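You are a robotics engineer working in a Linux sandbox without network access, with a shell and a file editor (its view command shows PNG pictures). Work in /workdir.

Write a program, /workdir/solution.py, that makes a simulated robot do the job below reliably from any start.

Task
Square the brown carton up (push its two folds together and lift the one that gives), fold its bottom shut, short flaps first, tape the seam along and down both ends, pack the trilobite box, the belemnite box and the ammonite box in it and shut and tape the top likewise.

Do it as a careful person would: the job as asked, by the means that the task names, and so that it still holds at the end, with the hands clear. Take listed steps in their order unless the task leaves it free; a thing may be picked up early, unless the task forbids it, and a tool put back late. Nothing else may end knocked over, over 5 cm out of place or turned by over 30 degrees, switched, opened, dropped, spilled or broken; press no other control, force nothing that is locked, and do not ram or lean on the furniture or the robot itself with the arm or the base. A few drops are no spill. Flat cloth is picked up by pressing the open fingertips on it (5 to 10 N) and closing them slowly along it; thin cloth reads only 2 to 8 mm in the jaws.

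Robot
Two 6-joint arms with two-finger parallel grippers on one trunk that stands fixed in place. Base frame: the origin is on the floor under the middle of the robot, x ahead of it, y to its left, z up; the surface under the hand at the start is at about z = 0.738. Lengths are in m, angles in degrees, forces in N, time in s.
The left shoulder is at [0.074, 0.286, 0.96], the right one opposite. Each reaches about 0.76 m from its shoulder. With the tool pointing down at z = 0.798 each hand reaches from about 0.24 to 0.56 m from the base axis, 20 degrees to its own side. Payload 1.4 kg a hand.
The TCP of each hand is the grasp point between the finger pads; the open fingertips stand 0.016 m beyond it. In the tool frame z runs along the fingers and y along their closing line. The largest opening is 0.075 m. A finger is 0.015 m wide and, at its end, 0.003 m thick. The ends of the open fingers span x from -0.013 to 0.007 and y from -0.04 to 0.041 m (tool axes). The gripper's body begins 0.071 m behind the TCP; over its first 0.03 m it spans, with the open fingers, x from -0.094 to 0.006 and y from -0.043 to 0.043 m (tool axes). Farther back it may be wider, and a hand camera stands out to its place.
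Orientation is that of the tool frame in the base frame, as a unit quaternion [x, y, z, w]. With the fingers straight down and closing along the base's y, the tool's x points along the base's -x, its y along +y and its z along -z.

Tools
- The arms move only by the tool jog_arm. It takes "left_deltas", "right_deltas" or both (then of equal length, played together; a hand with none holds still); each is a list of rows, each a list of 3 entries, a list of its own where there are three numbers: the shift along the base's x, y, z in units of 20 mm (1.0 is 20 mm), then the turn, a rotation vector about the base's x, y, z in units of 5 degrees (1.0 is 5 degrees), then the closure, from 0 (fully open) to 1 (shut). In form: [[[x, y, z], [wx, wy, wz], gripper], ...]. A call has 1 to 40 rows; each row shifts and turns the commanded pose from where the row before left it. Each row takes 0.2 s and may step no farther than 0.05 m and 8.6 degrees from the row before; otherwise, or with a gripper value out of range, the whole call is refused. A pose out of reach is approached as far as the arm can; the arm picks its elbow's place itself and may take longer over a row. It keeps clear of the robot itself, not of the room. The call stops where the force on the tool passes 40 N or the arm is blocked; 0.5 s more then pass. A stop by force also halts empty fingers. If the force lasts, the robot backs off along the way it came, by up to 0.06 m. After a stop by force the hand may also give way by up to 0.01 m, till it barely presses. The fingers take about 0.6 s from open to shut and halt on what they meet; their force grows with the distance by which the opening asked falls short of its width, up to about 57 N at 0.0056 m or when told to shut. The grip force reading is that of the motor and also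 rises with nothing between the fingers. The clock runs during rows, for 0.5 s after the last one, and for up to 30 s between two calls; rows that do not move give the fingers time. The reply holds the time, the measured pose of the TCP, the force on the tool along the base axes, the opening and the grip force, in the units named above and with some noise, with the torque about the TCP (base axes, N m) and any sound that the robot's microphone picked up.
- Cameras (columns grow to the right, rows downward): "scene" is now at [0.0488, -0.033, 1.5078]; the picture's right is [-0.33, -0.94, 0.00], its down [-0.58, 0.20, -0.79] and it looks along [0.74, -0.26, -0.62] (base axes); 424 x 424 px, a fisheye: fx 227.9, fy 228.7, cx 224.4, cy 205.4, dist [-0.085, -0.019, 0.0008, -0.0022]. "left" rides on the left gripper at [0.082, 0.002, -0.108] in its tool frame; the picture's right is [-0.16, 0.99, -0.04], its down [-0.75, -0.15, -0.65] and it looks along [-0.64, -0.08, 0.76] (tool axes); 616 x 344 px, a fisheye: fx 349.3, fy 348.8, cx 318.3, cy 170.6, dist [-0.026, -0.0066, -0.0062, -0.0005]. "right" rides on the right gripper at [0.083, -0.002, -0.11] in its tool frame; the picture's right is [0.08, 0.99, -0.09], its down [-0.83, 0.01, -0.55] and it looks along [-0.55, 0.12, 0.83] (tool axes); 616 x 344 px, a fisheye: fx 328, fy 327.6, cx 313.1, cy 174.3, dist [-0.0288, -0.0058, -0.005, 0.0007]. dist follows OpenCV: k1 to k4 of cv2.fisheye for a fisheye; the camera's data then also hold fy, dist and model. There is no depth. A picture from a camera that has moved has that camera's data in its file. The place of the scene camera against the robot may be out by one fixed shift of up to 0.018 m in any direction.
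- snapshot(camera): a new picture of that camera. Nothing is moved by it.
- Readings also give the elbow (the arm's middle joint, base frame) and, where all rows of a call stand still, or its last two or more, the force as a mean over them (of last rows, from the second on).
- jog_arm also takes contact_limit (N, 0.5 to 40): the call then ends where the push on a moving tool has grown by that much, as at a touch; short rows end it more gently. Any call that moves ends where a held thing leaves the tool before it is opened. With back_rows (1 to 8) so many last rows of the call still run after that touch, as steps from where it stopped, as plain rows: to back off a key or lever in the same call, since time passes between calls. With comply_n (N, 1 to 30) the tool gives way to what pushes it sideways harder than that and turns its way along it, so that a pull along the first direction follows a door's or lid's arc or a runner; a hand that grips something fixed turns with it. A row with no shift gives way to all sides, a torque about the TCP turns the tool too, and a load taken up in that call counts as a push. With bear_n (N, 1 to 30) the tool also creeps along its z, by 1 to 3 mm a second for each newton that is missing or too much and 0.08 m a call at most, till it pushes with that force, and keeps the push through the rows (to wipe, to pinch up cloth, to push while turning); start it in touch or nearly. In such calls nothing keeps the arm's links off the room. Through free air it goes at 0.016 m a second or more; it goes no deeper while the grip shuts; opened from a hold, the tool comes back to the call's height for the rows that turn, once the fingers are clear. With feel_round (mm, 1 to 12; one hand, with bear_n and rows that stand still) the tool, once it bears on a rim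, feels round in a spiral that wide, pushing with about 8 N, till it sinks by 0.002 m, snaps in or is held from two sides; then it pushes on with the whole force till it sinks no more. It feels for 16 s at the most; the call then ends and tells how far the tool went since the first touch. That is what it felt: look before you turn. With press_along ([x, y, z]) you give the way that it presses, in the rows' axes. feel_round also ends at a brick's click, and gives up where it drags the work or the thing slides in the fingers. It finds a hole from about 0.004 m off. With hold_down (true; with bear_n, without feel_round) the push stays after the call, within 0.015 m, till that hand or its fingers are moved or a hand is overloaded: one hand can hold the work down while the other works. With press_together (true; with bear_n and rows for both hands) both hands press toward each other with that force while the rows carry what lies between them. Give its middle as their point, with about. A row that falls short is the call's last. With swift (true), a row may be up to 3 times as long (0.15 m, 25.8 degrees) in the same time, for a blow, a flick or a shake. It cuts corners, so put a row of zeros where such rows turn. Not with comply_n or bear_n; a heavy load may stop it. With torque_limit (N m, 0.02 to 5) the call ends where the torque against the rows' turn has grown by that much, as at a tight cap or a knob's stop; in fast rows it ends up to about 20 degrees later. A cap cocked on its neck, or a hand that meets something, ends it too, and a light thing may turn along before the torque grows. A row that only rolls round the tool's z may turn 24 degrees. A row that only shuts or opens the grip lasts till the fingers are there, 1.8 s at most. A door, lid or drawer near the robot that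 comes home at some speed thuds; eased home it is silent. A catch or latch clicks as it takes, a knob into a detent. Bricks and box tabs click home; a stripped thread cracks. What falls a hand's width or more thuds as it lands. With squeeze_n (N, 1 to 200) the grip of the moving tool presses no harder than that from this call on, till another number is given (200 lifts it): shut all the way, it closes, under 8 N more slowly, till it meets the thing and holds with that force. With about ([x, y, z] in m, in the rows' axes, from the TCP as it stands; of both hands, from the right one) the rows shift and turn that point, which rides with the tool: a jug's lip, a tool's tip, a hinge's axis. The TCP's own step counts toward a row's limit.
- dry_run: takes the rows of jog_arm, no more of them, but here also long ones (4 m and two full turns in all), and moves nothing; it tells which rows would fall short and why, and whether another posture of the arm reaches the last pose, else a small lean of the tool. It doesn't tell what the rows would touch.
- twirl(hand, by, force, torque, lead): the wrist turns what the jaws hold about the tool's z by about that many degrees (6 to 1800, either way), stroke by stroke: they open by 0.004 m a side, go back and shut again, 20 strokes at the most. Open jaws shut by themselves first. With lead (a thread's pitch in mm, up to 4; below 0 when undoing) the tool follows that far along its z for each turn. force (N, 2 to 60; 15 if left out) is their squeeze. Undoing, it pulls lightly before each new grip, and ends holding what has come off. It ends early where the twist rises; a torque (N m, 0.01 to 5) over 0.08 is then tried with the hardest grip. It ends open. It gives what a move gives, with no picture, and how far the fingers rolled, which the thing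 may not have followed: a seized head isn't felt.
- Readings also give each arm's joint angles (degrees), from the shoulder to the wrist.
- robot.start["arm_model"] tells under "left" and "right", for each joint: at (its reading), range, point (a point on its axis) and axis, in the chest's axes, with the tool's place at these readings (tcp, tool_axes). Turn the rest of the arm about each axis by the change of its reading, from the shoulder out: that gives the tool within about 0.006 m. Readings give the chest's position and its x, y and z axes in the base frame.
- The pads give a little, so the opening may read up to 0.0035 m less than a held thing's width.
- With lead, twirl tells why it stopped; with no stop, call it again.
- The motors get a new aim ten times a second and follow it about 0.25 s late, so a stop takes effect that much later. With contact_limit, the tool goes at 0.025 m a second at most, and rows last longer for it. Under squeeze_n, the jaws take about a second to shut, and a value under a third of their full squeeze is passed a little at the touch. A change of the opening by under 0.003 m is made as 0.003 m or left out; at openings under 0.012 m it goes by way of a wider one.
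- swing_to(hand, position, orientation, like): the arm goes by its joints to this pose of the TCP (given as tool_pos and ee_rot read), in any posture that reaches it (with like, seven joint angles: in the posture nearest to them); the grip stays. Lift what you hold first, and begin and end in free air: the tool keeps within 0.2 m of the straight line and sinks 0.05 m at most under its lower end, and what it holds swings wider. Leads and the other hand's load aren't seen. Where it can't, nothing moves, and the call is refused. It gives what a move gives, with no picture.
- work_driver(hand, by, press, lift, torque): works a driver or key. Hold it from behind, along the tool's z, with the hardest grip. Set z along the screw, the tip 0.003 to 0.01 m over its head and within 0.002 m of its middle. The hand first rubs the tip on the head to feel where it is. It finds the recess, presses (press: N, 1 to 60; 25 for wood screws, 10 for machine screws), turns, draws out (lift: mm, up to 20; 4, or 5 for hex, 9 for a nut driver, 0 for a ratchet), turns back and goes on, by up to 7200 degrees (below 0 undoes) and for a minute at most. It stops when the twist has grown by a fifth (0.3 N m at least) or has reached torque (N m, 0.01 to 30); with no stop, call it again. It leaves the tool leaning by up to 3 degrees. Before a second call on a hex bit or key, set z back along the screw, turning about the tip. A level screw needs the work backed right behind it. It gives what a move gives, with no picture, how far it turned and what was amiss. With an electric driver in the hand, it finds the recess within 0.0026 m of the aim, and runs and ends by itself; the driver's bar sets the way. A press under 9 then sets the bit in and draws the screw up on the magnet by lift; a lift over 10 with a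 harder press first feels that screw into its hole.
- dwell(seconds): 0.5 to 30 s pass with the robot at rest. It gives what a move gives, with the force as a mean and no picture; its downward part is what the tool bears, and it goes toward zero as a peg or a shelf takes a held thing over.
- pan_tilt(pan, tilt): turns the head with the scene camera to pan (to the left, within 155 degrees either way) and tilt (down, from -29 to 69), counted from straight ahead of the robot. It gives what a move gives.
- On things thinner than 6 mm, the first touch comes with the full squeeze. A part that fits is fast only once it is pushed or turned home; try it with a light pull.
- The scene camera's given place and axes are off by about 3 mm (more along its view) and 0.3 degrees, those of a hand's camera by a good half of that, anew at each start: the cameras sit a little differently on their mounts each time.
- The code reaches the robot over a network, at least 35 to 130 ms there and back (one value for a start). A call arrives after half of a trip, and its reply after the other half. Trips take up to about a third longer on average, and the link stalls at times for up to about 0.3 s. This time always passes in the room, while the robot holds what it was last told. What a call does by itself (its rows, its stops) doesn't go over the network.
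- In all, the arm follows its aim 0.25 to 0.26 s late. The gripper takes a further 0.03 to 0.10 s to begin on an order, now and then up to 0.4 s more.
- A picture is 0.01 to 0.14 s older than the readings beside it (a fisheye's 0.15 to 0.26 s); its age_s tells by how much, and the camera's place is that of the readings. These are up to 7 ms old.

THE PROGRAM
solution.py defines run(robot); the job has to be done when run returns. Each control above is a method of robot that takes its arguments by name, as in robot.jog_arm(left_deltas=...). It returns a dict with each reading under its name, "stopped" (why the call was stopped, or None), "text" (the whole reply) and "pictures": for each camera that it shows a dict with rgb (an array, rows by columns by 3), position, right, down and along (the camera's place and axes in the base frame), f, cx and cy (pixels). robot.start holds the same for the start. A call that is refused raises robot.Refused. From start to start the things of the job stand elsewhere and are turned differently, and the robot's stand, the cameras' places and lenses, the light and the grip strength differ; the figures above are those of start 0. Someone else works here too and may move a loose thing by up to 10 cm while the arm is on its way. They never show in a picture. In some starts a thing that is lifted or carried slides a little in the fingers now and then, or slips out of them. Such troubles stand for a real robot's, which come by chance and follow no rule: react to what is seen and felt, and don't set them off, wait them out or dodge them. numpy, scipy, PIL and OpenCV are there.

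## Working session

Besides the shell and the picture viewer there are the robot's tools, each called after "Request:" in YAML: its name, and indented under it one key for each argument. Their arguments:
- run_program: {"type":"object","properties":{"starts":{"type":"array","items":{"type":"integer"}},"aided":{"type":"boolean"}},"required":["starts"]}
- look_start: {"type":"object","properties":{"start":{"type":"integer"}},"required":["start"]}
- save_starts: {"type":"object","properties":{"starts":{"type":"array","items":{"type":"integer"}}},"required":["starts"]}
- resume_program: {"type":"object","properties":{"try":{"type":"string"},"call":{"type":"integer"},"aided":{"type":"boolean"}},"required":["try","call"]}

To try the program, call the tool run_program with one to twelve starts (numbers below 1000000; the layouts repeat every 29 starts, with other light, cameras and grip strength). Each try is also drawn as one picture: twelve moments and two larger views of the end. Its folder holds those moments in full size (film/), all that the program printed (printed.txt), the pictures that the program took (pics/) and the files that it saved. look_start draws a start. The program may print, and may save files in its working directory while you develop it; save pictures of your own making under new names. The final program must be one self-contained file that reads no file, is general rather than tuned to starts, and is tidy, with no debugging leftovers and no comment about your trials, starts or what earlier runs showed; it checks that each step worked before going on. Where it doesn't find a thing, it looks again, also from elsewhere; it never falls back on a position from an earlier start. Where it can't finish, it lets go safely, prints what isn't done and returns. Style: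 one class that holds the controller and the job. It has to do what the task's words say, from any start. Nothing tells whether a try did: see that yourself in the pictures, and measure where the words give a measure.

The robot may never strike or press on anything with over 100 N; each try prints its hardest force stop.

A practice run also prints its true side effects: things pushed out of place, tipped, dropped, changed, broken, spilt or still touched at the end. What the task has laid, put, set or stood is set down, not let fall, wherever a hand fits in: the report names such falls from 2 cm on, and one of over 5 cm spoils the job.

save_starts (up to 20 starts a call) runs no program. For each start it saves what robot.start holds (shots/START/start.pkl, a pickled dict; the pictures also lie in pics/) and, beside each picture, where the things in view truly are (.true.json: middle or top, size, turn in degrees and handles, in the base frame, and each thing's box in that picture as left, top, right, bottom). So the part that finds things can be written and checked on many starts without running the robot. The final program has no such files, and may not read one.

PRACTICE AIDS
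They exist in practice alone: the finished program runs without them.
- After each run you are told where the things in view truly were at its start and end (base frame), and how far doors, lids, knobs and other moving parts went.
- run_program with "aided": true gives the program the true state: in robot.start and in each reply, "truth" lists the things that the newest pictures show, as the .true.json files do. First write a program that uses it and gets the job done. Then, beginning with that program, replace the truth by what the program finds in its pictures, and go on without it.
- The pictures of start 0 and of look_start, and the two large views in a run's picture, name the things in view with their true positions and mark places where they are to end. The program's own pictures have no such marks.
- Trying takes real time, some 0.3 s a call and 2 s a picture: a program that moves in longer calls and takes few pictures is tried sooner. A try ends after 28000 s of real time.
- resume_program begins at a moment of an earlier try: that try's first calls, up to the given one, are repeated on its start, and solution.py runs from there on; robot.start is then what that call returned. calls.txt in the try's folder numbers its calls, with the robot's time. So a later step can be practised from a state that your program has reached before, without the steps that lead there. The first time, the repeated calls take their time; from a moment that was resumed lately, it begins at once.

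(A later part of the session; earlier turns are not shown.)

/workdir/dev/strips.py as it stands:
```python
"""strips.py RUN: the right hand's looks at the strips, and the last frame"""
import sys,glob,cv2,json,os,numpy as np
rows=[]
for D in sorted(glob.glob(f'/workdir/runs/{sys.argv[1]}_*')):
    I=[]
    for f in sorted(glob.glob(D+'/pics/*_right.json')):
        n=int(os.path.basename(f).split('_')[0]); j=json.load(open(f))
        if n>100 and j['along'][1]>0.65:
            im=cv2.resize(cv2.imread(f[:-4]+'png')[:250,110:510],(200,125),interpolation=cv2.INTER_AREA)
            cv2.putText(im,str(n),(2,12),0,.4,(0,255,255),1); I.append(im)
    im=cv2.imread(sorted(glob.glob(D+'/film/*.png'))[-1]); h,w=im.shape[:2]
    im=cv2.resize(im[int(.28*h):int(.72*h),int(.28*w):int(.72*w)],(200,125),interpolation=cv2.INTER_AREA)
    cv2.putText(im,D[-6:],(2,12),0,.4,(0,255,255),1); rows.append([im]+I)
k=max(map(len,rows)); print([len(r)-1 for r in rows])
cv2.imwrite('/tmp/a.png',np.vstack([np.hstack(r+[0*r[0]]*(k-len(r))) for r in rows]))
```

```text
truly, at the start (base frame, m): trilobite box middle [0.531, -0.029, 0.773], turned 16.0 degrees; brown carton inside top [0.461, -0.223, 0.819], turned -108.0 degrees; belemnite box middle [0.628, -0.05, 0.773], turned 108.0 degrees; ammonite box middle [0.451, -0.056, 0.773], turned -70.0 degrees; brown carton back bottom flap middle [0.378, -0.344, 0.756], turned to 0.0 degrees (shut 90.0, open 0.0); brown carton right bottom flap middle [0.373, -0.374, 0.75], turned to -0.0 degrees (shut 90.0, open 0.0); brown carton front bottom flap middle [0.421, -0.211, 0.747], turned to 0.0 degrees (shut 90.0, open 0.0); brown carton left bottom flap middle [0.434, -0.183, 0.754], turned to 0.0 degrees (shut 90.0, open 0.0); brown carton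 back wall middle [0.456, -0.369, 0.756], turned to 178.0 degrees (shut 90.0, open 0.0); brown carton left wall middle [0.508, -0.207, 0.754], turned to 2.0 degrees (shut 90.0, open 0.0); brown carton back top flap middle [0.533, -0.393, 0.756], turned to 0.0 degrees (shut 90.0, open 0.0); loan board middle [0.537, -0.045, 0.752], turned 91.0 degrees; brown carton front top flap middle [0.576, -0.26, 0.747], turned to 0.0 degrees (shut 90.0, open 0.0); brown carton left top flap middle [0.581, -0.23, 0.754], turned to 0.0 degrees (shut 90.0, open 0.0)
truly, at the end (base frame, m): brown carton middle [0.526, -0.247, 0.793], turned -83.0 degrees; belemnite box middle [0.48, -0.317, 0.772], turned 7.0 degrees; ammonite box middle [0.469, -0.255, 0.768], turned -173.0 degrees; brown carton right top flap middle [0.462, -0.324, 0.835], turned to 90.0 degrees (shut 90.0, open 0.0); brown carton back top flap middle [0.42, -0.265, 0.838], turned to 90.3 degrees (shut 90.0, open 0.0); brown carton back wall middle [0.384, -0.269, 0.793], turned to 92.4 degrees (shut 90.0, open 0.0); brown carton right wall middle [0.468, -0.359, 0.793], turned to 87.6 degrees (shut 90.0, open 0.0); brown carton front top flap middle [0.491, -0.251, 0.838], turned to 90.3 degrees (shut 90.0, open 0.0); brown carton back bottom flap middle [0.42, -0.265, 0.747], turned to 90.0 degrees (shut 90.0, open 0.0); brown carton left top flap middle [0.449, -0.192, 0.835], turned to 90.0 degrees (shut 90.0, open 0.0); red tape gun middle [0.473, -0.662, 0.774], turned -4.0 degrees; brown carton left wall middle [0.443, -0.157, 0.793], turned to 87.6 degrees (shut 90.0, open 0.0)
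truly, parts that move: brown carton back bottom flap turns from 90 (shut) to 0 (open) degrees: 0 at the start, -10 to 90.4 on the way, 90 at the end; brown carton right bottom flap turns from 90 (shut) to 0 (open) degrees: -0 at the start, -0 to 115.5 on the way, 89.7 at the end; brown carton front bottom flap turns from 90 (shut) to 0 (open) degrees: 0 at the start, 0 to 90.4 on the way, 90 at the end; brown carton left bottom flap turns from 90 (shut) to 0 (open) degrees: 0 at the start, 0 to 111.1 on the way, 89.7 at the end; brown carton back wall turns from 90 (shut) to 0 (open) degrees: 178 at the start, 45 to 178 on the way, 92.4 at the end; brown carton left wall turns from 90 (shut) to 0 (open) degrees: 2 at the start, 2 to 135 on the way, 87.6 at the end; brown carton back top flap turns from 90 (shut) to 0 (open) degrees: 0 at the start, -10.7 to 90.4 on the way, 90.3 at the end; brown carton front top flap turns from 90 (shut) to 0 (open) degrees: 0 at the start, -1.9 to 90.4 on the way, 90.3 at the end

start 500147: the program ran to its end; ended at 1022 s after 548 calls; force stops 0; side effects: none; picture: runs/154_start500147/film.png
truly, at the start (base frame, m): brown carton middle [0.389, -0.067, 0.736], turned -70.0 degrees; trilobite box middle [0.534, 0.29, 0.761], turned -26.0 degrees; brown carton inside top [0.352, -0.081, 0.808], turned -70.0 degrees; belemnite box middle [0.507, 0.12, 0.761], turned 46.0 degrees; ammonite box middle [0.51, 0.222, 0.761], turned -8.0 degrees; brown carton left bottom flap middle [0.306, -0.065, 0.743], turned to 0.0 degrees (shut 90.0, open 0.0); brown carton front bottom flap middle [0.312, -0.095, 0.736], turned to 0.0 degrees (shut 90.0, open 0.0); brown carton left wall middle [0.379, -0.039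, 0.743], turned to 2.0 degrees (shut 90.0, open 0.0); brown carton left top flap middle [0.451, -0.012, 0.743], turned to 0.0 degrees (shut 90.0, open 0.0); brown carton back bottom flap middle [0.36, -0.226, 0.745], turned to 0.0 degrees (shut 90.0, open 0.0); brown carton front top flap middle [0.465, -0.039, 0.736], turned to 0.0 degrees (shut 90.0, open 0.0); brown carton back wall middle [0.437, -0.199, 0.745], turned to 178.0 degrees (shut 90.0, open 0.0); brown carton back top flap middle [0.513, -0.171, 0.745], turned to 0.0 degrees (shut 90.0, open 0.0); loan board middle [0.517, 0.202, 0.74], turned -11.0 degrees; carton leaflet middle [0.731, -0.059, 0.867], turned -87.0 degrees; red tape gun middle [0.478, -0.421, 0.763], turned -2.0 degrees
truly, at the end (base frame, m): brown carton middle [0.53, -0.191, 0.782], turned -85.0 degrees; ammonite box middle [0.478, -0.201, 0.757], turned -176.0 degrees; brown carton right top flap middle [0.463, -0.265, 0.824], turned to 90.0 degrees (shut 90.0, open 0.0); brown carton right wall middle [0.468, -0.301, 0.782], turned to 88.2 degrees (shut 90.0, open 0.0); red tape gun middle [0.479, -0.421, 0.763], turned 1.0 degrees; brown carton back top flap middle [0.423, -0.205, 0.827], turned to 90.3 degrees (shut 90.0, open 0.0); brown carton back wall middle [0.387, -0.208, 0.782], turned to 91.8 degrees (shut 90.0, open 0.0); brown carton right bottom flap middle [0.463, -0.265, 0.74], turned to 89.7 degrees (shut 90.0, open 0.0); brown carton front top flap middle [0.494, -0.194, 0.827], turned to 90.3 degrees (shut 90.0, open 0.0); brown carton back bottom flap middle [0.423, -0.205, 0.736], turned to 90.0 degrees (shut 90.0, open 0.0); brown carton left top flap middle [0.454, -0.133, 0.824], turned to 90.0 degrees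 (shut 90.0, open 0.0); loan board middle [0.516, 0.202, 0.74], turned -11.0 degrees; brown carton front bottom flap middle [0.494, -0.194, 0.736], turned to 90.0 degrees (shut 90.0, open 0.0)
truly, parts that move: brown carton left bottom flap turns from 90 (shut) to 0 (open) degrees: 0 at the start, 0 to 112.6 on the way, 89.7 at the end; brown carton front bottom flap turns from 90 (shut) to 0 (open) degrees: 0 at the start, 0 to 90.4 on the way, 90 at the end; brown carton left wall turns from 90 (shut) to 0 (open) degrees: 2 at the start, 2 to 135 on the way, 88.2 at the end; brown carton left top flap turns from 90 (shut) to 0 (open) degrees: 0 at the start, 0 to 110.6 on the way, 90 at the end; brown carton back bottom flap turns from 90 (shut) to 0 (open) degrees: 0 at the start, -3.5 to 90.4 on the way, 90 at the end; brown carton front top flap turns from 90 (shut) to 0 (open) degrees: 0 at the start, -1.6 to 90.4 on the way, 90.3 at the end; brown carton back wall turns from 90 (shut) to 0 (open) degrees: 178 at the start, 45 to 178 on the way, 91.8 at the end; brown carton back top flap turns from 90 (shut) to 0 (open) degrees: 0 at the start, -4.7 to 90.4 on the way, 90.3 at the end

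start 500148: the program ran to its end; ended at 987 s after 549 calls; force stops 0; side effects: none; picture: runs/154_start500148/film.png
truly, at the start (base frame, m): trilobite box middle [0.365, 0.268, 0.758], turned -177.0 degrees; brown carton inside top [0.439, -0.087, 0.805], turned -100.0 degrees; belemnite box middle [0.36, 0.184, 0.758], turned -160.0 degrees; ammonite box middle [0.376, 0.111, 0.758], turned 24.0 degrees; brown carton front bottom flap middle [0.398, -0.08, 0.733], turned to 0.0 degrees (shut 90.0, open 0.0); brown carton left bottom flap middle [0.407, -0.051, 0.739], turned to 0.0 degrees (shut 90.0, open 0.0); loan board middle [0.369, 0.174, 0.737], turned -174.0 degrees; brown carton back bottom flap middle [0.374, -0.218, 0.742], turned to 0.0 degrees (shut 90.0, open 0.0); brown carton left wall middle [0.483, -0.064, 0.739], turned to 2.0 degrees (shut 90.0, open 0.0); brown carton back wall middle [0.454, -0.232, 0.742], turned to 178.0 degrees (shut 90.0, open 0.0); brown carton left top flap middle [0.559, -0.077, 0.739], turned to 0.0 degrees (shut 90.0, open 0.0); brown carton front top flap middle [0.558, -0.107, 0.733], turned to 0.0 degrees (shut 90.0, open 0.0); brown carton back top flap middle [0.534, -0.245, 0.742], turned to 0.0 degrees (shut 90.0, open 0.0)
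truly, at the end (base frame, m): brown carton middle [0.534, -0.192, 0.779], turned -87.0 degrees; ammonite box middle [0.48, -0.2, 0.754], turned -176.0 degrees; red tape gun middle [0.415, -0.466, 0.76], turned -25.0 degrees; brown carton right top flap middle [0.465, -0.265, 0.82], turned to 90.0 degrees (shut 90.0, open 0.0); brown carton right wall middle [0.468, -0.3, 0.779], turned to 87.9 degrees (shut 90.0, open 0.0); brown carton back top flap middle [0.426, -0.203, 0.824], turned to 90.3 degrees (shut 90.0, open 0.0); brown carton back wall middle [0.391, -0.205, 0.779], turned to 92.1 degrees (shut 90.0, open 0.0); brown carton front top flap middle [0.498, -0.194, 0.824], turned to 90.3 degrees (shut 90.0, open 0.0); loan board middle [0.369, 0.174, 0.737], turned -174.0 degrees; brown carton left top flap middle [0.46, -0.133, 0.82], turned to 90.0 degrees (shut 90.0, open 0.0); brown carton front bottom flap middle [0.498, -0.194, 0.733], turned to 90.0 degrees (shut 90.0, open 0.0)
truly, parts that move: brown carton front bottom flap turns from 90 (shut) to 0 (open) degrees: 0 at the start, 0 to 90.4 on the way, 90 at the end; brown carton left bottom flap turns from 90 (shut) to 0 (open) degrees: 0 at the start, 0 to 109.7 on the way, 89.7 at the end; brown carton back bottom flap turns from 90 (shut) to 0 (open) degrees: 0 at the start, -5.3 to 90.4 on the way, 90 at the end; brown carton left wall turns from 90 (shut) to 0 (open) degrees: 2 at the start, 2 to 135 on the way, 87.9 at the end; brown carton back wall turns from 90 (shut) to 0 (open) degrees: 178 at the start, 45 to 178 on the way, 92.1 at the end; brown carton left top flap turns from 90 (shut) to 0 (open) degrees: 0 at the start, 0 to 108.3 on the way, 90 at the end; brown carton front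 top flap turns from 90 (shut) to 0 (open) degrees: 0 at the start, -2.7 to 90.4 on the way, 90.3 at the end; brown carton back top flap turns from 90 (shut) to 0 (open) degrees: 0 at the start, -1.4 to 90.4 on the way, 90.3 at the end

start 500149: the program ran to its end; ended at 1175 s after 624 calls; force stops 0; side effects: none; picture: runs/154_start500149/film.png
truly, at the start (base frame, m): brown carton middle [0.465, -0.236, 0.74], turned -115.0 degrees; trilobite box middle [0.422, -0.025, 0.763], turned 166.0 degrees; brown carton inside top [0.429, -0.219, 0.812], turned -115.0 degrees; belemnite box middle [0.59, -0.066, 0.763], turned -103.0 degrees; ammonite box middle [0.508, -0.037, 0.763], turned -103.0 degrees; brown carton back bottom flap middle [0.333, -0.329, 0.749], turned to 0.0 degrees (shut 90.0, open 0.0); brown carton front bottom flap middle [0.391, -0.202, 0.74], turned to 0.0 degrees (shut 90.0, open 0.0); brown carton left bottom flap middle [0.407, -0.176, 0.747], turned to 0.0 degrees (shut 90.0, open 0.0); brown carton back wall middle [0.407, -0.363, 0.749], turned to 178.0 degrees (shut 90.0, open 0.0); brown carton left wall middle [0.478, -0.208, 0.747], turned to 2.0 degrees (shut 90.0, open 0.0); brown carton back top flap middle [0.481, -0.397, 0.749], turned to 0.0 degrees (shut 90.0, open 0.0); brown carton front top flap middle [0.539, -0.269, 0.74], turned to 0.0 degrees (shut 90.0, open 0.0); brown carton left top flap middle [0.548, -0.24, 0.747], turned to 0.0 degrees (shut 90.0, open 0.0); loan board middle [0.501, -0.047, 0.745], turned 75.0 degrees
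truly, at the end (base frame, m): brown carton middle [0.522, -0.248, 0.786], turned -83.0 degrees; ammonite box middle [0.468, -0.256, 0.759], turned -172.0 degrees; brown carton right top flap middle [0.459, -0.324, 0.828], turned to 90.0 degrees (shut 90.0, open 0.0); brown carton back top flap middle [0.416, -0.264, 0.831], turned to 90.3 degrees (shut 90.0, open 0.0); brown carton back wall middle [0.38, -0.269, 0.786], turned to 91.3 degrees (shut 90.0, open 0.0); brown carton right wall middle [0.464, -0.359, 0.786], turned to 88.7 degrees (shut 90.0, open 0.0); brown carton front top flap middle [0.487, -0.252, 0.831], turned to 90.3 degrees (shut 90.0, open 0.0); brown carton left top flap middle [0.443, -0.192, 0.828], turned to 90.0 degrees (shut 90.0, open 0.0); red tape gun middle [0.449, -0.664, 0.768], turned -5.0 degrees; brown carton left wall middle [0.438, -0.157, 0.786], turned to 88.7 degrees (shut 90.0, open 0.0)
truly, parts that move: brown carton back bottom flap turns from 90 (shut) to 0 (open) degrees: 0 at the start, -6.8 to 90.4 on the way, 90 at the end; brown carton front bottom flap turns from 90 (shut) to 0 (open) degrees: 0 at the start, 0 to 90.4 on the way, 90 at the end; brown carton left bottom flap turns from 90 (shut) to 0 (open) degrees: 0 at the start, 0 to 111.2 on the way, 89.7 at the end; brown carton back wall turns from 90 (shut) to 0 (open) degrees: 178 at the start, 45 to 178 on the way, 91.3 at the end; brown carton left wall turns from 90 (shut) to 0 (open) degrees: 2 at the start, 2 to 135 on the way, 88.7 at the end; brown carton back top flap turns from 90 (shut) to 0 (open) degrees: 0 at the start, -1.1 to 90.4 on the way, 90.3 at the end; brown carton front top flap turns from 90 (shut) to 0 (open) degrees: 0 at the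 start, -2.2 to 90.4 on the way, 90.3 at the end; brown carton left top flap turns from 90 (shut) to 0 (open) degrees: 0 at the start, 0 to 111.5 on the way, 90 at the end

start 500150: the program ran to its end; ended at 1024 s after 519 calls; force stops 0; side effects: none; picture: runs/154_start500150/film.png
truly, at the start (base frame, m): brown carton middle [0.285, -0.112, 0.735], turned -88.0 degrees; trilobite box middle [0.354, 0.083, 0.76], turned 94.0 degrees; brown carton inside top [0.245, -0.113, 0.807], turned -88.0 degrees; belemnite box middle [0.424, 0.095, 0.76], turned 78.0 degrees; ammonite box middle [0.285, 0.062, 0.76], turned -94.0 degrees; brown carton left wall middle [0.284, -0.082, 0.741], turned to 2.0 degrees (shut 90.0, open 0.0); brown carton left top flap middle [0.361, -0.079, 0.741], turned to 0.0 degrees (shut 90.0, open 0.0); brown carton front top flap middle [0.366, -0.109, 0.735], turned to 0.0 degrees (shut 90.0, open 0.0); brown carton back wall middle [0.29, -0.252, 0.744], turned to 178.0 degrees (shut 90.0, open 0.0); brown carton left bottom flap middle [0.206, -0.085, 0.741], turned to 0.0 degrees (shut 90.0, open 0.0); brown carton front bottom flap middle [0.204, -0.115, 0.735], turned to 0.0 degrees (shut 90.0, open 0.0); brown carton back top flap middle [0.372, -0.248, 0.744], turned to 0.0 degrees (shut 90.0, open 0.0); brown carton back bottom flap middle [0.209, -0.255, 0.744], turned to 0.0 degrees (shut 90.0, open 0.0); loan board middle [0.348, 0.08, 0.739], turned 97.0 degrees; carton leaflet middle [0.61, -0.11, 0.866], turned -83.0 degrees; red tape gun middle [0.377, -0.512, 0.762], turned -8.0 degrees
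truly, at the end (base frame, m): brown carton middle [0.475, -0.216, 0.781], turned -84.0 degrees; belemnite box middle [0.429, -0.292, 0.759], turned 9.0 degrees; ammonite box middle [0.429, -0.226, 0.755], turned 7.0 degrees; brown carton right top flap middle [0.409, -0.292, 0.822], turned to 90.0 degrees (shut 90.0, open 0.0); red tape gun middle [0.38, -0.51, 0.762], turned -7.0 degrees; brown carton right wall middle [0.414, -0.328, 0.781], turned to 87.7 degrees (shut 90.0, open 0.0); brown carton back top flap middle [0.368, -0.232, 0.826], turned to 90.3 degrees (shut 90.0, open 0.0); brown carton back wall middle [0.332, -0.236, 0.781], turned to 92.3 degrees (shut 90.0, open 0.0); brown carton front top flap middle [0.439, -0.22, 0.826], turned to 90.3 degrees (shut 90.0, open 0.0); brown carton left top flap middle [0.398, -0.16, 0.822], turned to 90.0 degrees (shut 90.0, open 0.0); brown carton left wall middle [0.393, -0.125, 0.781], turned to 87.7 degrees (shut 90.0, open 0.0)
truly, parts that move: brown carton left wall turns from 90 (shut) to 0 (open) degrees: 2 at the start, 2 to 135 on the way, 87.7 at the end; brown carton left top flap turns from 90 (shut) to 0 (open) degrees: 0 at the start, 0 to 107.5 on the way, 90 at the end; brown carton front top flap turns from 90 (shut) to 0 (open) degrees: 0 at the start, -3.3 to 90.4 on the way, 90.3 at the end; brown carton back wall turns from 90 (shut) to 0 (open) degrees: 178 at the start, 45 to 178 on the way, 92.3 at the end; brown carton left bottom flap turns from 90 (shut) to 0 (open) degrees: 0 at the start, 0 to 108 on the way, 89.7 at the end; brown carton front bottom flap turns from 90 (shut) to 0 (open) degrees: 0 at the start, -0.1 to 90.4 on the way, 90 at the end; brown carton back top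 flap turns from 90 (shut) to 0 (open) degrees: 0 at the start, -9.7 to 90.4 on the way, 90.3 at the end; brown carton back bottom flap turns from 90 (shut) to 0 (open) degrees: 0 at the start, -7 to 90.4 on the way, 90 at the end

start 500151: the program ran to its end; ended at 1013 s after 536 calls; force stops 0; side effects: none; picture: runs/154_start500151/film.png
truly, at the start (base frame, m): brown carton middle [0.4, -0.171, 0.749], turned -100.0 degrees; trilobite box middle [0.297, 0.035, 0.773], turned 91.0 degrees; brown carton inside top [0.361, -0.163, 0.821], turned -100.0 degrees; belemnite box middle [0.461, 0.043, 0.773], turned -99.0 degrees; ammonite box middle [0.377, 0.035, 0.773], turned 169.0 degrees; brown carton front bottom flap middle [0.32, -0.156, 0.749], turned to 0.0 degrees (shut 90.0, open 0.0); brown carton left bottom flap middle [0.329, -0.127, 0.755], turned to 0.0 degrees (shut 90.0, open 0.0); brown carton left wall middle [0.405, -0.141, 0.755], turned to 2.0 degrees (shut 90.0, open 0.0); loan board middle [0.377, 0.035, 0.753], turned 90.0 degrees; brown carton back bottom flap middle [0.295, -0.294, 0.758], turned to 0.0 degrees (shut 90.0, open 0.0); brown carton back wall middle [0.375, -0.308, 0.758], turned to 178.0 degrees (shut 90.0, open 0.0); brown carton left top flap middle [0.481, -0.155, 0.755], turned to 0.0 degrees (shut 90.0, open 0.0); brown carton front top flap middle [0.48, -0.185, 0.749], turned to 0.0 degrees (shut 90.0, open 0.0); brown carton back top flap middle [0.455, -0.323, 0.758], turned to 0.0 degrees (shut 90.0, open 0.0); carton leaflet middle [0.721, -0.25, 0.88], turned -82.0 degrees; red tape gun middle [0.407, -0.552, 0.776], turned -6.0 degrees
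truly, at the end (base frame, m): brown carton middle [0.532, -0.183, 0.795], turned -82.0 degrees; belemnite box middle [0.493, -0.262, 0.773], turned 8.0 degrees; ammonite box middle [0.484, -0.197, 0.769], turned 7.0 degrees; red tape gun middle [0.408, -0.551, 0.776], turned -5.0 degrees; brown carton right top flap middle [0.469, -0.261, 0.837], turned to 90.0 degrees (shut 90.0, open 0.0); brown carton right wall middle [0.475, -0.296, 0.795], turned to 87.6 degrees (shut 90.0, open 0.0); brown carton back top flap middle [0.426, -0.203, 0.84], turned to 90.3 degrees (shut 90.0, open 0.0); brown carton back wall middle [0.39, -0.207, 0.795], turned to 92.4 degrees (shut 90.0, open 0.0); brown carton front top flap middle [0.496, -0.187, 0.84], turned to 90.3 degrees (shut 90.0, open 0.0); brown carton back bottom flap middle [0.426, -0.203, 0.749], turned to 90.0 degrees (shut 90.0, open 0.0); brown carton left top flap middle [0.453, -0.129, 0.837], turned to 90.0 degrees (shut 90.0, open 0.0); brown carton left wall middle [0.447, -0.094, 0.795], turned to 87.6 degrees (shut 90.0, open 0.0)
truly, parts that move: brown carton front bottom flap turns from 90 (shut) to 0 (open) degrees: 0 at the start, 0 to 90.4 on the way, 90 at the end; brown carton left bottom flap turns from 90 (shut) to 0 (open) degrees: 0 at the start, 0 to 110.7 on the way, 89.7 at the end; brown carton left wall turns from 90 (shut) to 0 (open) degrees: 2 at the start, 2 to 135 on the way, 87.6 at the end; brown carton back bottom flap turns from 90 (shut) to 0 (open) degrees: 0 at the start, -4.9 to 90.4 on the way, 90 at the end; brown carton back wall turns from 90 (shut) to 0 (open) degrees: 178 at the start, 45 to 178 on the way, 92.4 at the end; brown carton left top flap turns from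 90 (shut) to 0 (open) degrees: 0 at the start, 0 to 107.8 on the way, 90 at the end; brown carton front top flap turns from 90 (shut) to 0 (open) degrees: 0 at the start, -2.3 to 90.4 on the way, 90.3 at the end; brown carton back top flap turns from 90 (shut) to 0 (open) degrees: 0 at the start, -11 to 90.4 on the way, 90.3 at the end

start 500152: the program ran to its end; ended at 1060 s after 546 calls; force stops 0; side effects: none; picture: runs/154_start500152/film.png
truly, at the start (base frame, m): brown carton middle [0.45, 0.003, 0.751], turned 0.0 degrees; trilobite box middle [0.471, 0.222, 0.775], turned -5.0 degrees; brown carton inside top [0.451, -0.036, 0.823], turned 0.0 degrees; belemnite box middle [0.387, 0.216, 0.775], turned 88.0 degrees; ammonite box middle [0.561, 0.201, 0.775], turned 104.0 degrees; brown carton left wall middle [0.42, 0.003, 0.758], turned to 2.0 degrees (shut 90.0, open 0.0); brown carton left bottom flap middle [0.421, -0.074, 0.758], turned to 0.0 degrees (shut 90.0, open 0.0); loan board middle [0.473, 0.211, 0.755], turned -88.0 degrees; brown carton left top flap middle [0.42, 0.081, 0.758], turned to 0.0 degrees (shut 90.0, open 0.0); brown carton front bottom flap middle [0.451, -0.078, 0.751], turned to 0.0 degrees (shut 90.0, open 0.0); brown carton front top flap middle [0.45, 0.085, 0.751], turned to 0.0 degrees (shut 90.0, open 0.0); brown carton back top flap middle [0.59, 0.086, 0.76], turned to 0.0 degrees (shut 90.0, open 0.0); brown carton back wall middle [0.59, 0.004, 0.76], turned to 178.0 degrees (shut 90.0, open 0.0); brown carton back bottom flap middle [0.591, -0.077, 0.76], turned to 0.0 degrees (shut 90.0, open 0.0)
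truly, at the end (base frame, m): brown carton middle [0.544, -0.185, 0.797], turned -81.0 degrees; ammonite box middle [0.495, -0.198, 0.771], turned 9.0 degrees; red tape gun middle [0.476, -0.429, 0.779], turned -13.0 degrees; brown carton right top flap middle [0.482, -0.265, 0.839], turned to 90.0 degrees (shut 90.0, open 0.0); brown carton right wall middle [0.489, -0.3, 0.797], turned to 87.5 degrees (shut 90.0, open 0.0); brown carton back top flap middle [0.438, -0.207, 0.843], turned to 90.3 degrees (shut 90.0, open 0.0); brown carton back wall middle [0.403, -0.213, 0.797], turned to 92.5 degrees (shut 90.0, open 0.0); brown carton front top flap middle [0.509, -0.191, 0.843], turned to 90.3 degrees (shut 90.0, open 0.0); loan board middle [0.473, 0.211, 0.756], turned -88.0 degrees; brown carton left top flap middle [0.465, -0.133, 0.839], turned to 90.0 degrees (shut 90.0, open 0.0)
truly, parts that move: brown carton left wall turns from 90 (shut) to 0 (open) degrees: 2 at the start, 2 to 135 on the way, 87.5 at the end; brown carton left bottom flap turns from 90 (shut) to 0 (open) degrees: 0 at the start, 0 to 111.9 on the way, 89.7 at the end; brown carton left top flap turns from 90 (shut) to 0 (open) degrees: 0 at the start, 0 to 111.9 on the way, 90 at the end; brown carton front bottom flap turns from 90 (shut) to 0 (open) degrees: 0 at the start, 0 to 90.4 on the way, 90 at the end; brown carton front top flap turns from 90 (shut) to 0 (open) degrees: 0 at the start, -3.3 to 90.4 on the way, 90.3 at the end; brown carton back top flap turns from 90 (shut) to 0 (open) degrees: 0 at the start, -0.4 to 90.4 on the way, 90.3 at the end; brown carton back wall turns from 90 (shut) to 0 (open) degrees: 178 at the start, 45 to 178 on the way, 92.5 at the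 end; brown carton back bottom flap turns from 90 (shut) to 0 (open) degrees: 0 at the start, -3.8 to 90.4 on the way, 90 at the end

start 500153: the program ran to its end; ended at 1081 s after 547 calls; force stops 0; side effects: none; picture: runs/154_start500153/film.png
truly, at the start (base frame, m): brown carton middle [0.356, -0.187, 0.747], turned -85.0 degrees; trilobite box middle [0.32, 0.047, 0.772], turned 100.0 degrees; brown carton inside top [0.316, -0.19, 0.819], turned -85.0 degrees; belemnite box middle [0.244, 0.003, 0.772], turned -57.0 degrees; ammonite box middle [0.406, 0.095, 0.772], turned -65.0 degrees; loan board middle [0.32, 0.047, 0.751], turned 120.0 degrees; brown carton front bottom flap middle [0.275, -0.194, 0.747], turned to 0.0 degrees (shut 90.0, open 0.0); brown carton left bottom flap middle [0.276, -0.164, 0.754], turned to 0.0 degrees (shut 90.0, open 0.0); brown carton left wall middle [0.353, -0.157, 0.754], turned to 2.0 degrees (shut 90.0, open 0.0); brown carton back bottom flap middle [0.287, -0.333, 0.756], turned to 0.0 degrees (shut 90.0, open 0.0); brown carton back wall middle [0.368, -0.326, 0.756], turned to 178.0 degrees (shut 90.0, open 0.0); brown carton left top flap middle [0.43, -0.15, 0.754], turned to 0.0 degrees (shut 90.0, open 0.0); brown carton front top flap middle [0.437, -0.18, 0.747], turned to 0.0 degrees (shut 90.0, open 0.0); brown carton back top flap middle [0.449, -0.319, 0.756], turned to 0.0 degrees (shut 90.0, open 0.0); red tape gun middle [0.333, -0.55, 0.774], turned 15.0 degrees; carton leaflet middle [0.671, -0.286, 0.878], turned -82.0 degrees
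truly, at the end (base frame, m): brown carton middle [0.5, -0.193, 0.793], turned -82.0 degrees; ammonite box middle [0.442, -0.206, 0.769], turned -172.0 degrees; red tape gun middle [0.329, -0.553, 0.774], turned 15.0 degrees; brown carton right top flap middle [0.436, -0.272, 0.835], turned to 90.0 degrees (shut 90.0, open 0.0); brown carton right wall middle [0.442, -0.307, 0.793], turned to 87.2 degrees (shut 90.0, open 0.0); brown carton back top flap middle [0.394, -0.214, 0.838], turned to 90.3 degrees (shut 90.0, open 0.0); brown carton back wall middle [0.358, -0.219, 0.793], turned to 92.8 degrees (shut 90.0, open 0.0); brown carton front top flap middle [0.465, -0.198, 0.838], turned to 90.3 degrees (shut 90.0, open 0.0); brown carton left top flap middle [0.422, -0.14, 0.835], turned to 90.0 degrees (shut 90.0, open 0.0); brown carton left wall middle [0.416, -0.105, 0.793], turned to 87.2 degrees (shut 90.0, open 0.0)
truly, parts that move: brown carton front bottom flap turns from 90 (shut) to 0 (open) degrees: 0 at the start, -1.7 to 90.4 on the way, 90 at the end; brown carton left bottom flap turns from 90 (shut) to 0 (open) degrees: 0 at the start, 0 to 112.3 on the way, 89.7 at the end; brown carton left wall turns from 90 (shut) to 0 (open) degrees: 2 at the start, 2 to 135 on the way, 87.2 at the end; brown carton back bottom flap turns from 90 (shut) to 0 (open) degrees: 0 at the start, -12.2 to 90.4 on the way, 90 at the end; brown carton back wall turns from 90 (shut) to 0 (open) degrees: 178 at the start, 45 to 178 on the way, 92.8 at the end; brown carton left top flap turns from 90 (shut) to 0 (open) degrees: 0 at the start, 0 to 114.2 on the way, 90 at the end; brown carton front top flap turns from 90 (shut) to 0 (open) degrees: 0 at the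 start, -2.8 to 90.4 on the way, 90.3 at the end; brown carton back top flap turns from 90 (shut) to 0 (open) degrees: 0 at the start, -9.7 to 90.4 on the way, 90.3 at the end

start 500154: the program ran to its end; ended at 1069 s after 563 calls; force stops 0; side effects: none; picture: runs/154_start500154/film.png
truly, at the start (base frame, m): brown carton middle [0.386, -0.104, 0.735], turned -110.0 degrees; trilobite box middle [0.505, 0.149, 0.76], turned 149.0 degrees; brown carton inside top [0.348, -0.091, 0.807], turned -110.0 degrees; belemnite box middle [0.593, 0.187, 0.76], turned -56.0 degrees; ammonite box middle [0.415, 0.118, 0.76], turned -57.0 degrees; brown carton left bottom flap middle [0.323, -0.05, 0.741], turned to 0.0 degrees (shut 90.0, open 0.0); brown carton front bottom flap middle [0.309, -0.077, 0.735], turned to 0.0 degrees (shut 90.0, open 0.0); brown carton left wall middle [0.396, -0.076, 0.741], turned to 2.0 degrees (shut 90.0, open 0.0); brown carton back bottom flap middle [0.262, -0.209, 0.744], turned to 0.0 degrees (shut 90.0, open 0.0); brown carton back wall middle [0.339, -0.236, 0.744], turned to 178.0 degrees (shut 90.0, open 0.0); brown carton left top flap middle [0.469, -0.102, 0.741], turned to 0.0 degrees (shut 90.0, open 0.0); brown carton front top flap middle [0.462, -0.132, 0.735], turned to 0.0 degrees (shut 90.0, open 0.0); loan board middle [0.505, 0.149, 0.739], turned 108.0 degrees; brown carton back top flap middle [0.415, -0.264, 0.744], turned to 0.0 degrees (shut 90.0, open 0.0)
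truly, at the end (base frame, m): brown carton middle [0.529, -0.19, 0.781], turned -83.0 degrees; ammonite box middle [0.474, -0.199, 0.756], turned 7.0 degrees; brown carton right top flap middle [0.465, -0.267, 0.822], turned to 90.0 degrees (shut 90.0, open 0.0); red tape gun middle [0.463, -0.525, 0.762], turned 9.0 degrees; brown carton right wall middle [0.47, -0.302, 0.781], turned to 87.8 degrees (shut 90.0, open 0.0); brown carton back top flap middle [0.422, -0.208, 0.826], turned to 90.3 degrees (shut 90.0, open 0.0); brown carton back wall middle [0.387, -0.212, 0.781], turned to 92.2 degrees (shut 90.0, open 0.0); brown carton front top flap middle [0.494, -0.194, 0.826], turned to 90.3 degrees (shut 90.0, open 0.0); brown carton left top flap middle [0.451, -0.135, 0.822], turned to 90.0 degrees (shut 90.0, open 0.0)
truly, parts that move: brown carton left bottom flap turns from 90 (shut) to 0 (open) degrees: 0 at the start, 0 to 112.5 on the way, 89.7 at the end; brown carton front bottom flap turns from 90 (shut) to 0 (open) degrees: 0 at the start, -0.4 to 90.4 on the way, 90 at the end; brown carton left wall turns from 90 (shut) to 0 (open) degrees: 2 at the start, 2 to 135 on the way, 87.8 at the end; brown carton back bottom flap turns from 90 (shut) to 0 (open) degrees: 0 at the start, -3.7 to 90.4 on the way, 90 at the end; brown carton back wall turns from 90 (shut) to 0 (open) degrees: 178 at the start, 45 to 178 on the way, 92.2 at the end; brown carton left top flap turns from 90 (shut) to 0 (open) degrees: 0 at the start, 0 to 114 on the way, 90 at the end; brown carton front top flap turns from 90 (shut) to 0 (open) degrees: 0 at the start, -4 to 90.4 on the way, 90.3 at the end; brown carton back top flap turns from 90 (shut) to 0 (open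) degrees: 0 at the start, -8.1 to 90.4 on the way, 90.3 at the end
```

```bash
cd /workdir && python3 dev/strips.py 154; cat runs/154_*/printed.txt | head; grep -c swing_to runs/154_*/calls.txt | tr '\n' ' ' | sed 's/runs.154_start//g; s/.calls.txt//g'
```

```text
[5, 6, 7, 6, 6, 4, 6, 5, 8, 4, 4, 5]
500143:2 500144:2 500145:4 500146:0 500147:0 500148:0 500149:4 500150:1 500151:1 500152:0 500153:0 500154:0 
```

View /tmp/a.png

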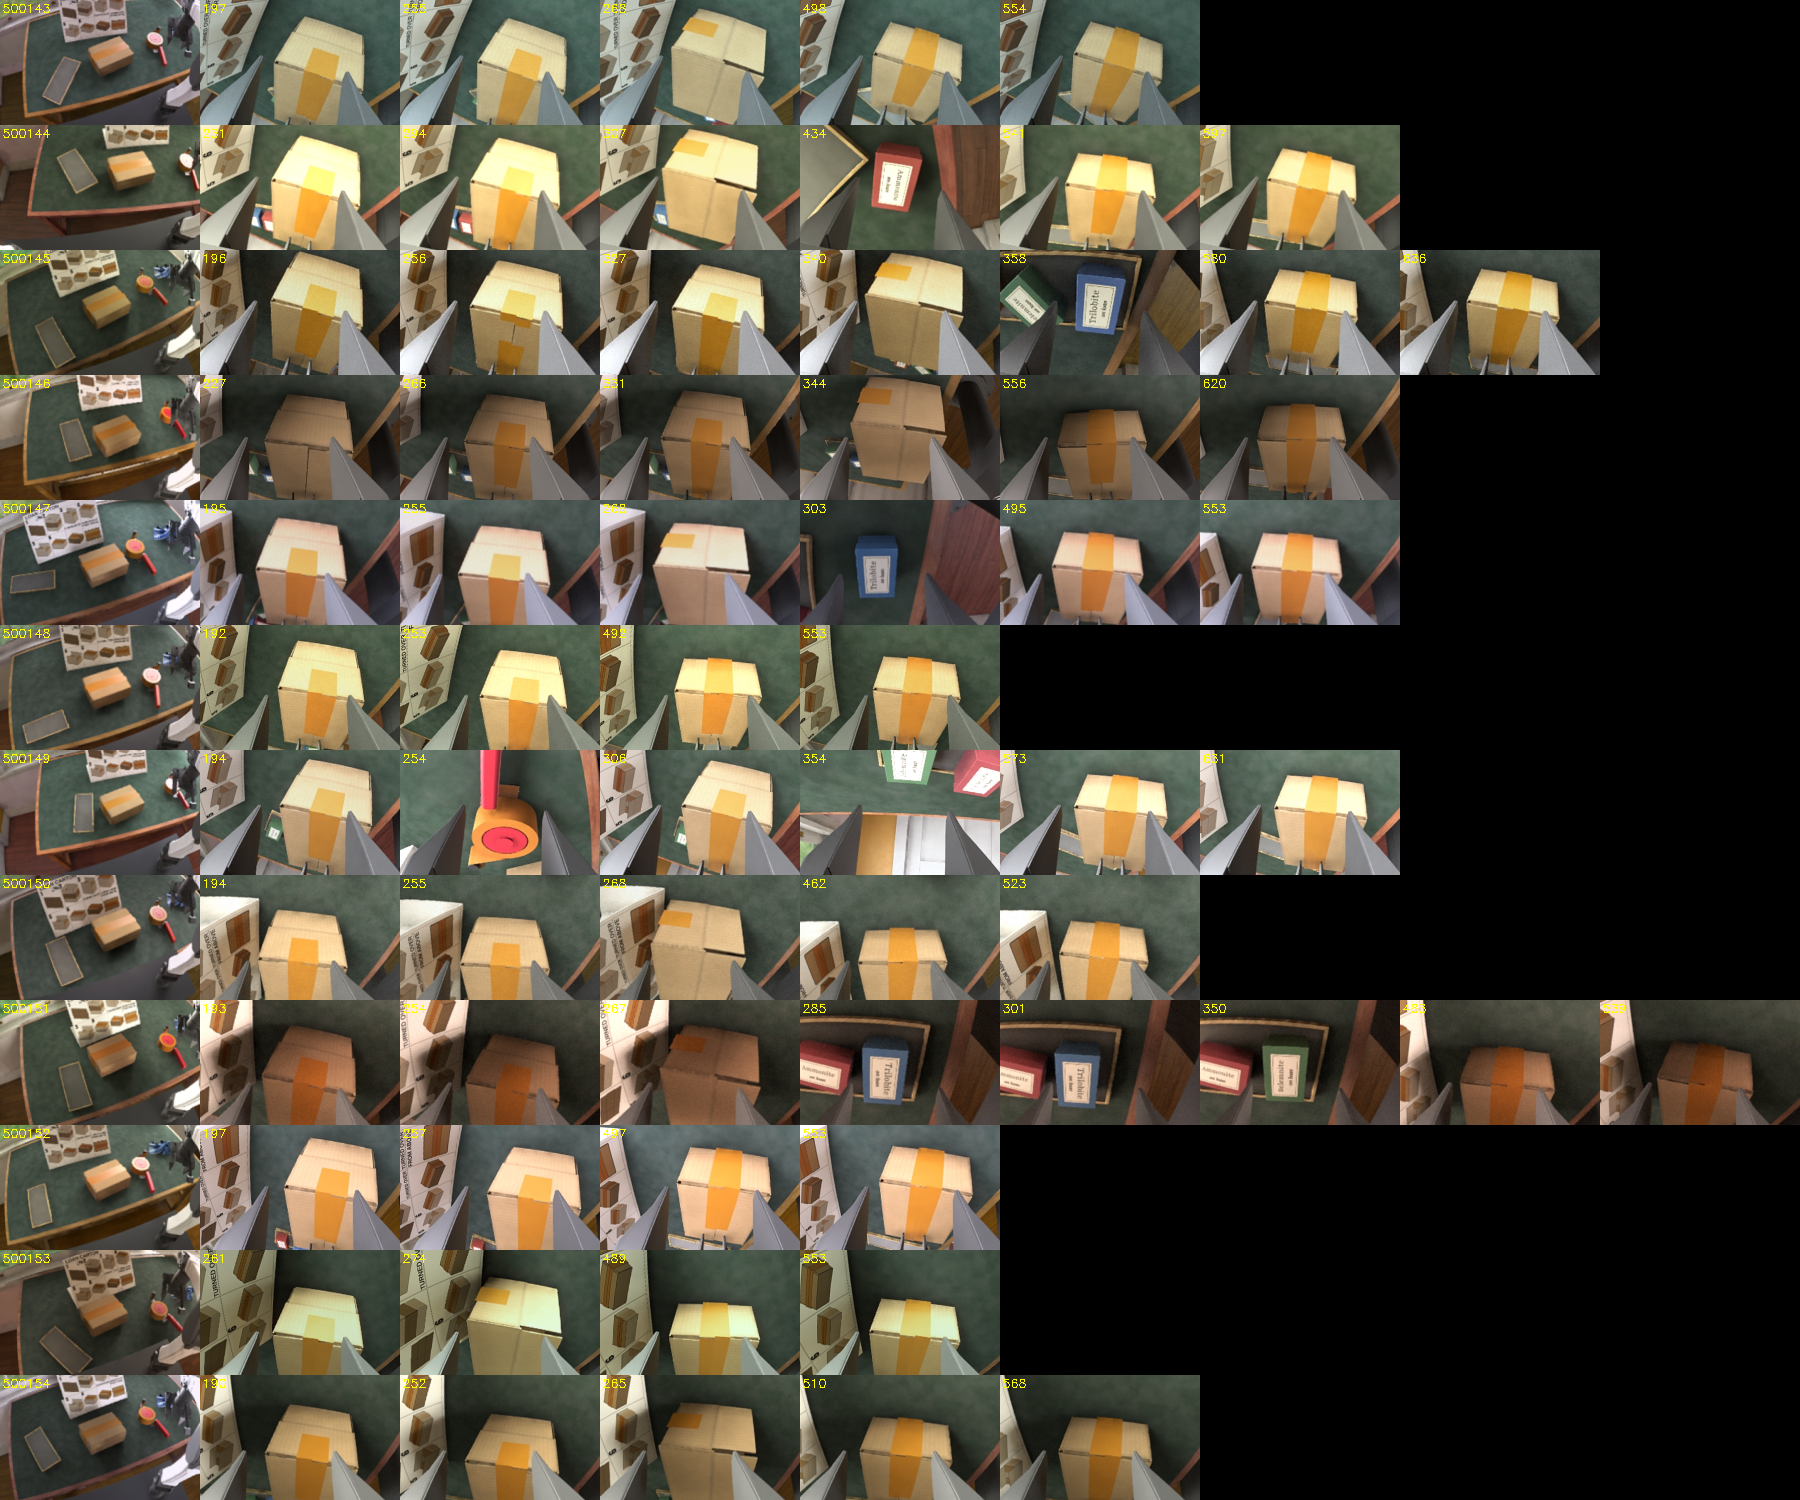

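```bash
cd /workdir && cat > dev/stops.py <<'E'
import cv2,numpy as np,glob,sys
ims=[]
def add(f,t):
    im=cv2.imread(f); im=cv2.resize(im[70:330,60:400] if 'scene' in f else im[:,83:533],(272,208)); cv2.putText(im,t,(2,14),0,0.5,(0,255,255),1); ims.append(im)
for d in sorted(glob.glob(f'runs/{sys.argv[1]}_*')):
    calls=[l.split() for l in open(d+'/calls.txt')]; pics=[f for f in sorted(glob.glob(d+'/pics/*.png')) if '/000_' not in f]
    snaps=[int(c[0]) for c in calls if c[-1]=='snapshot']; last=-9
    for c in calls:
        if c[-1]=='swing_to':
            n=int(c[0])
            if n-last>3:
                i=np.searchsorted(snaps,n)
                for j in (i-1,i,i+1): j=min(j,len(pics)-1); add(pics[j],f'{d[-3:]} stop {n} pic {snaps[j]}')
            last=n
for f in sys.argv[2:]: add(f,f[-24:])
while len(ims)%6: ims.append(ims[0]*0)
cv2.imwrite('/tmp/a.png',np.vstack([np.hstack(ims[i:i+6]) for i in range(0,len(ims),6)]))
E
python3 dev/stops.py 154 $(ls runs/154_start500153/pics/{18,19,20}*_right.png 2>/dev/null)
```

```text
(no output)
```

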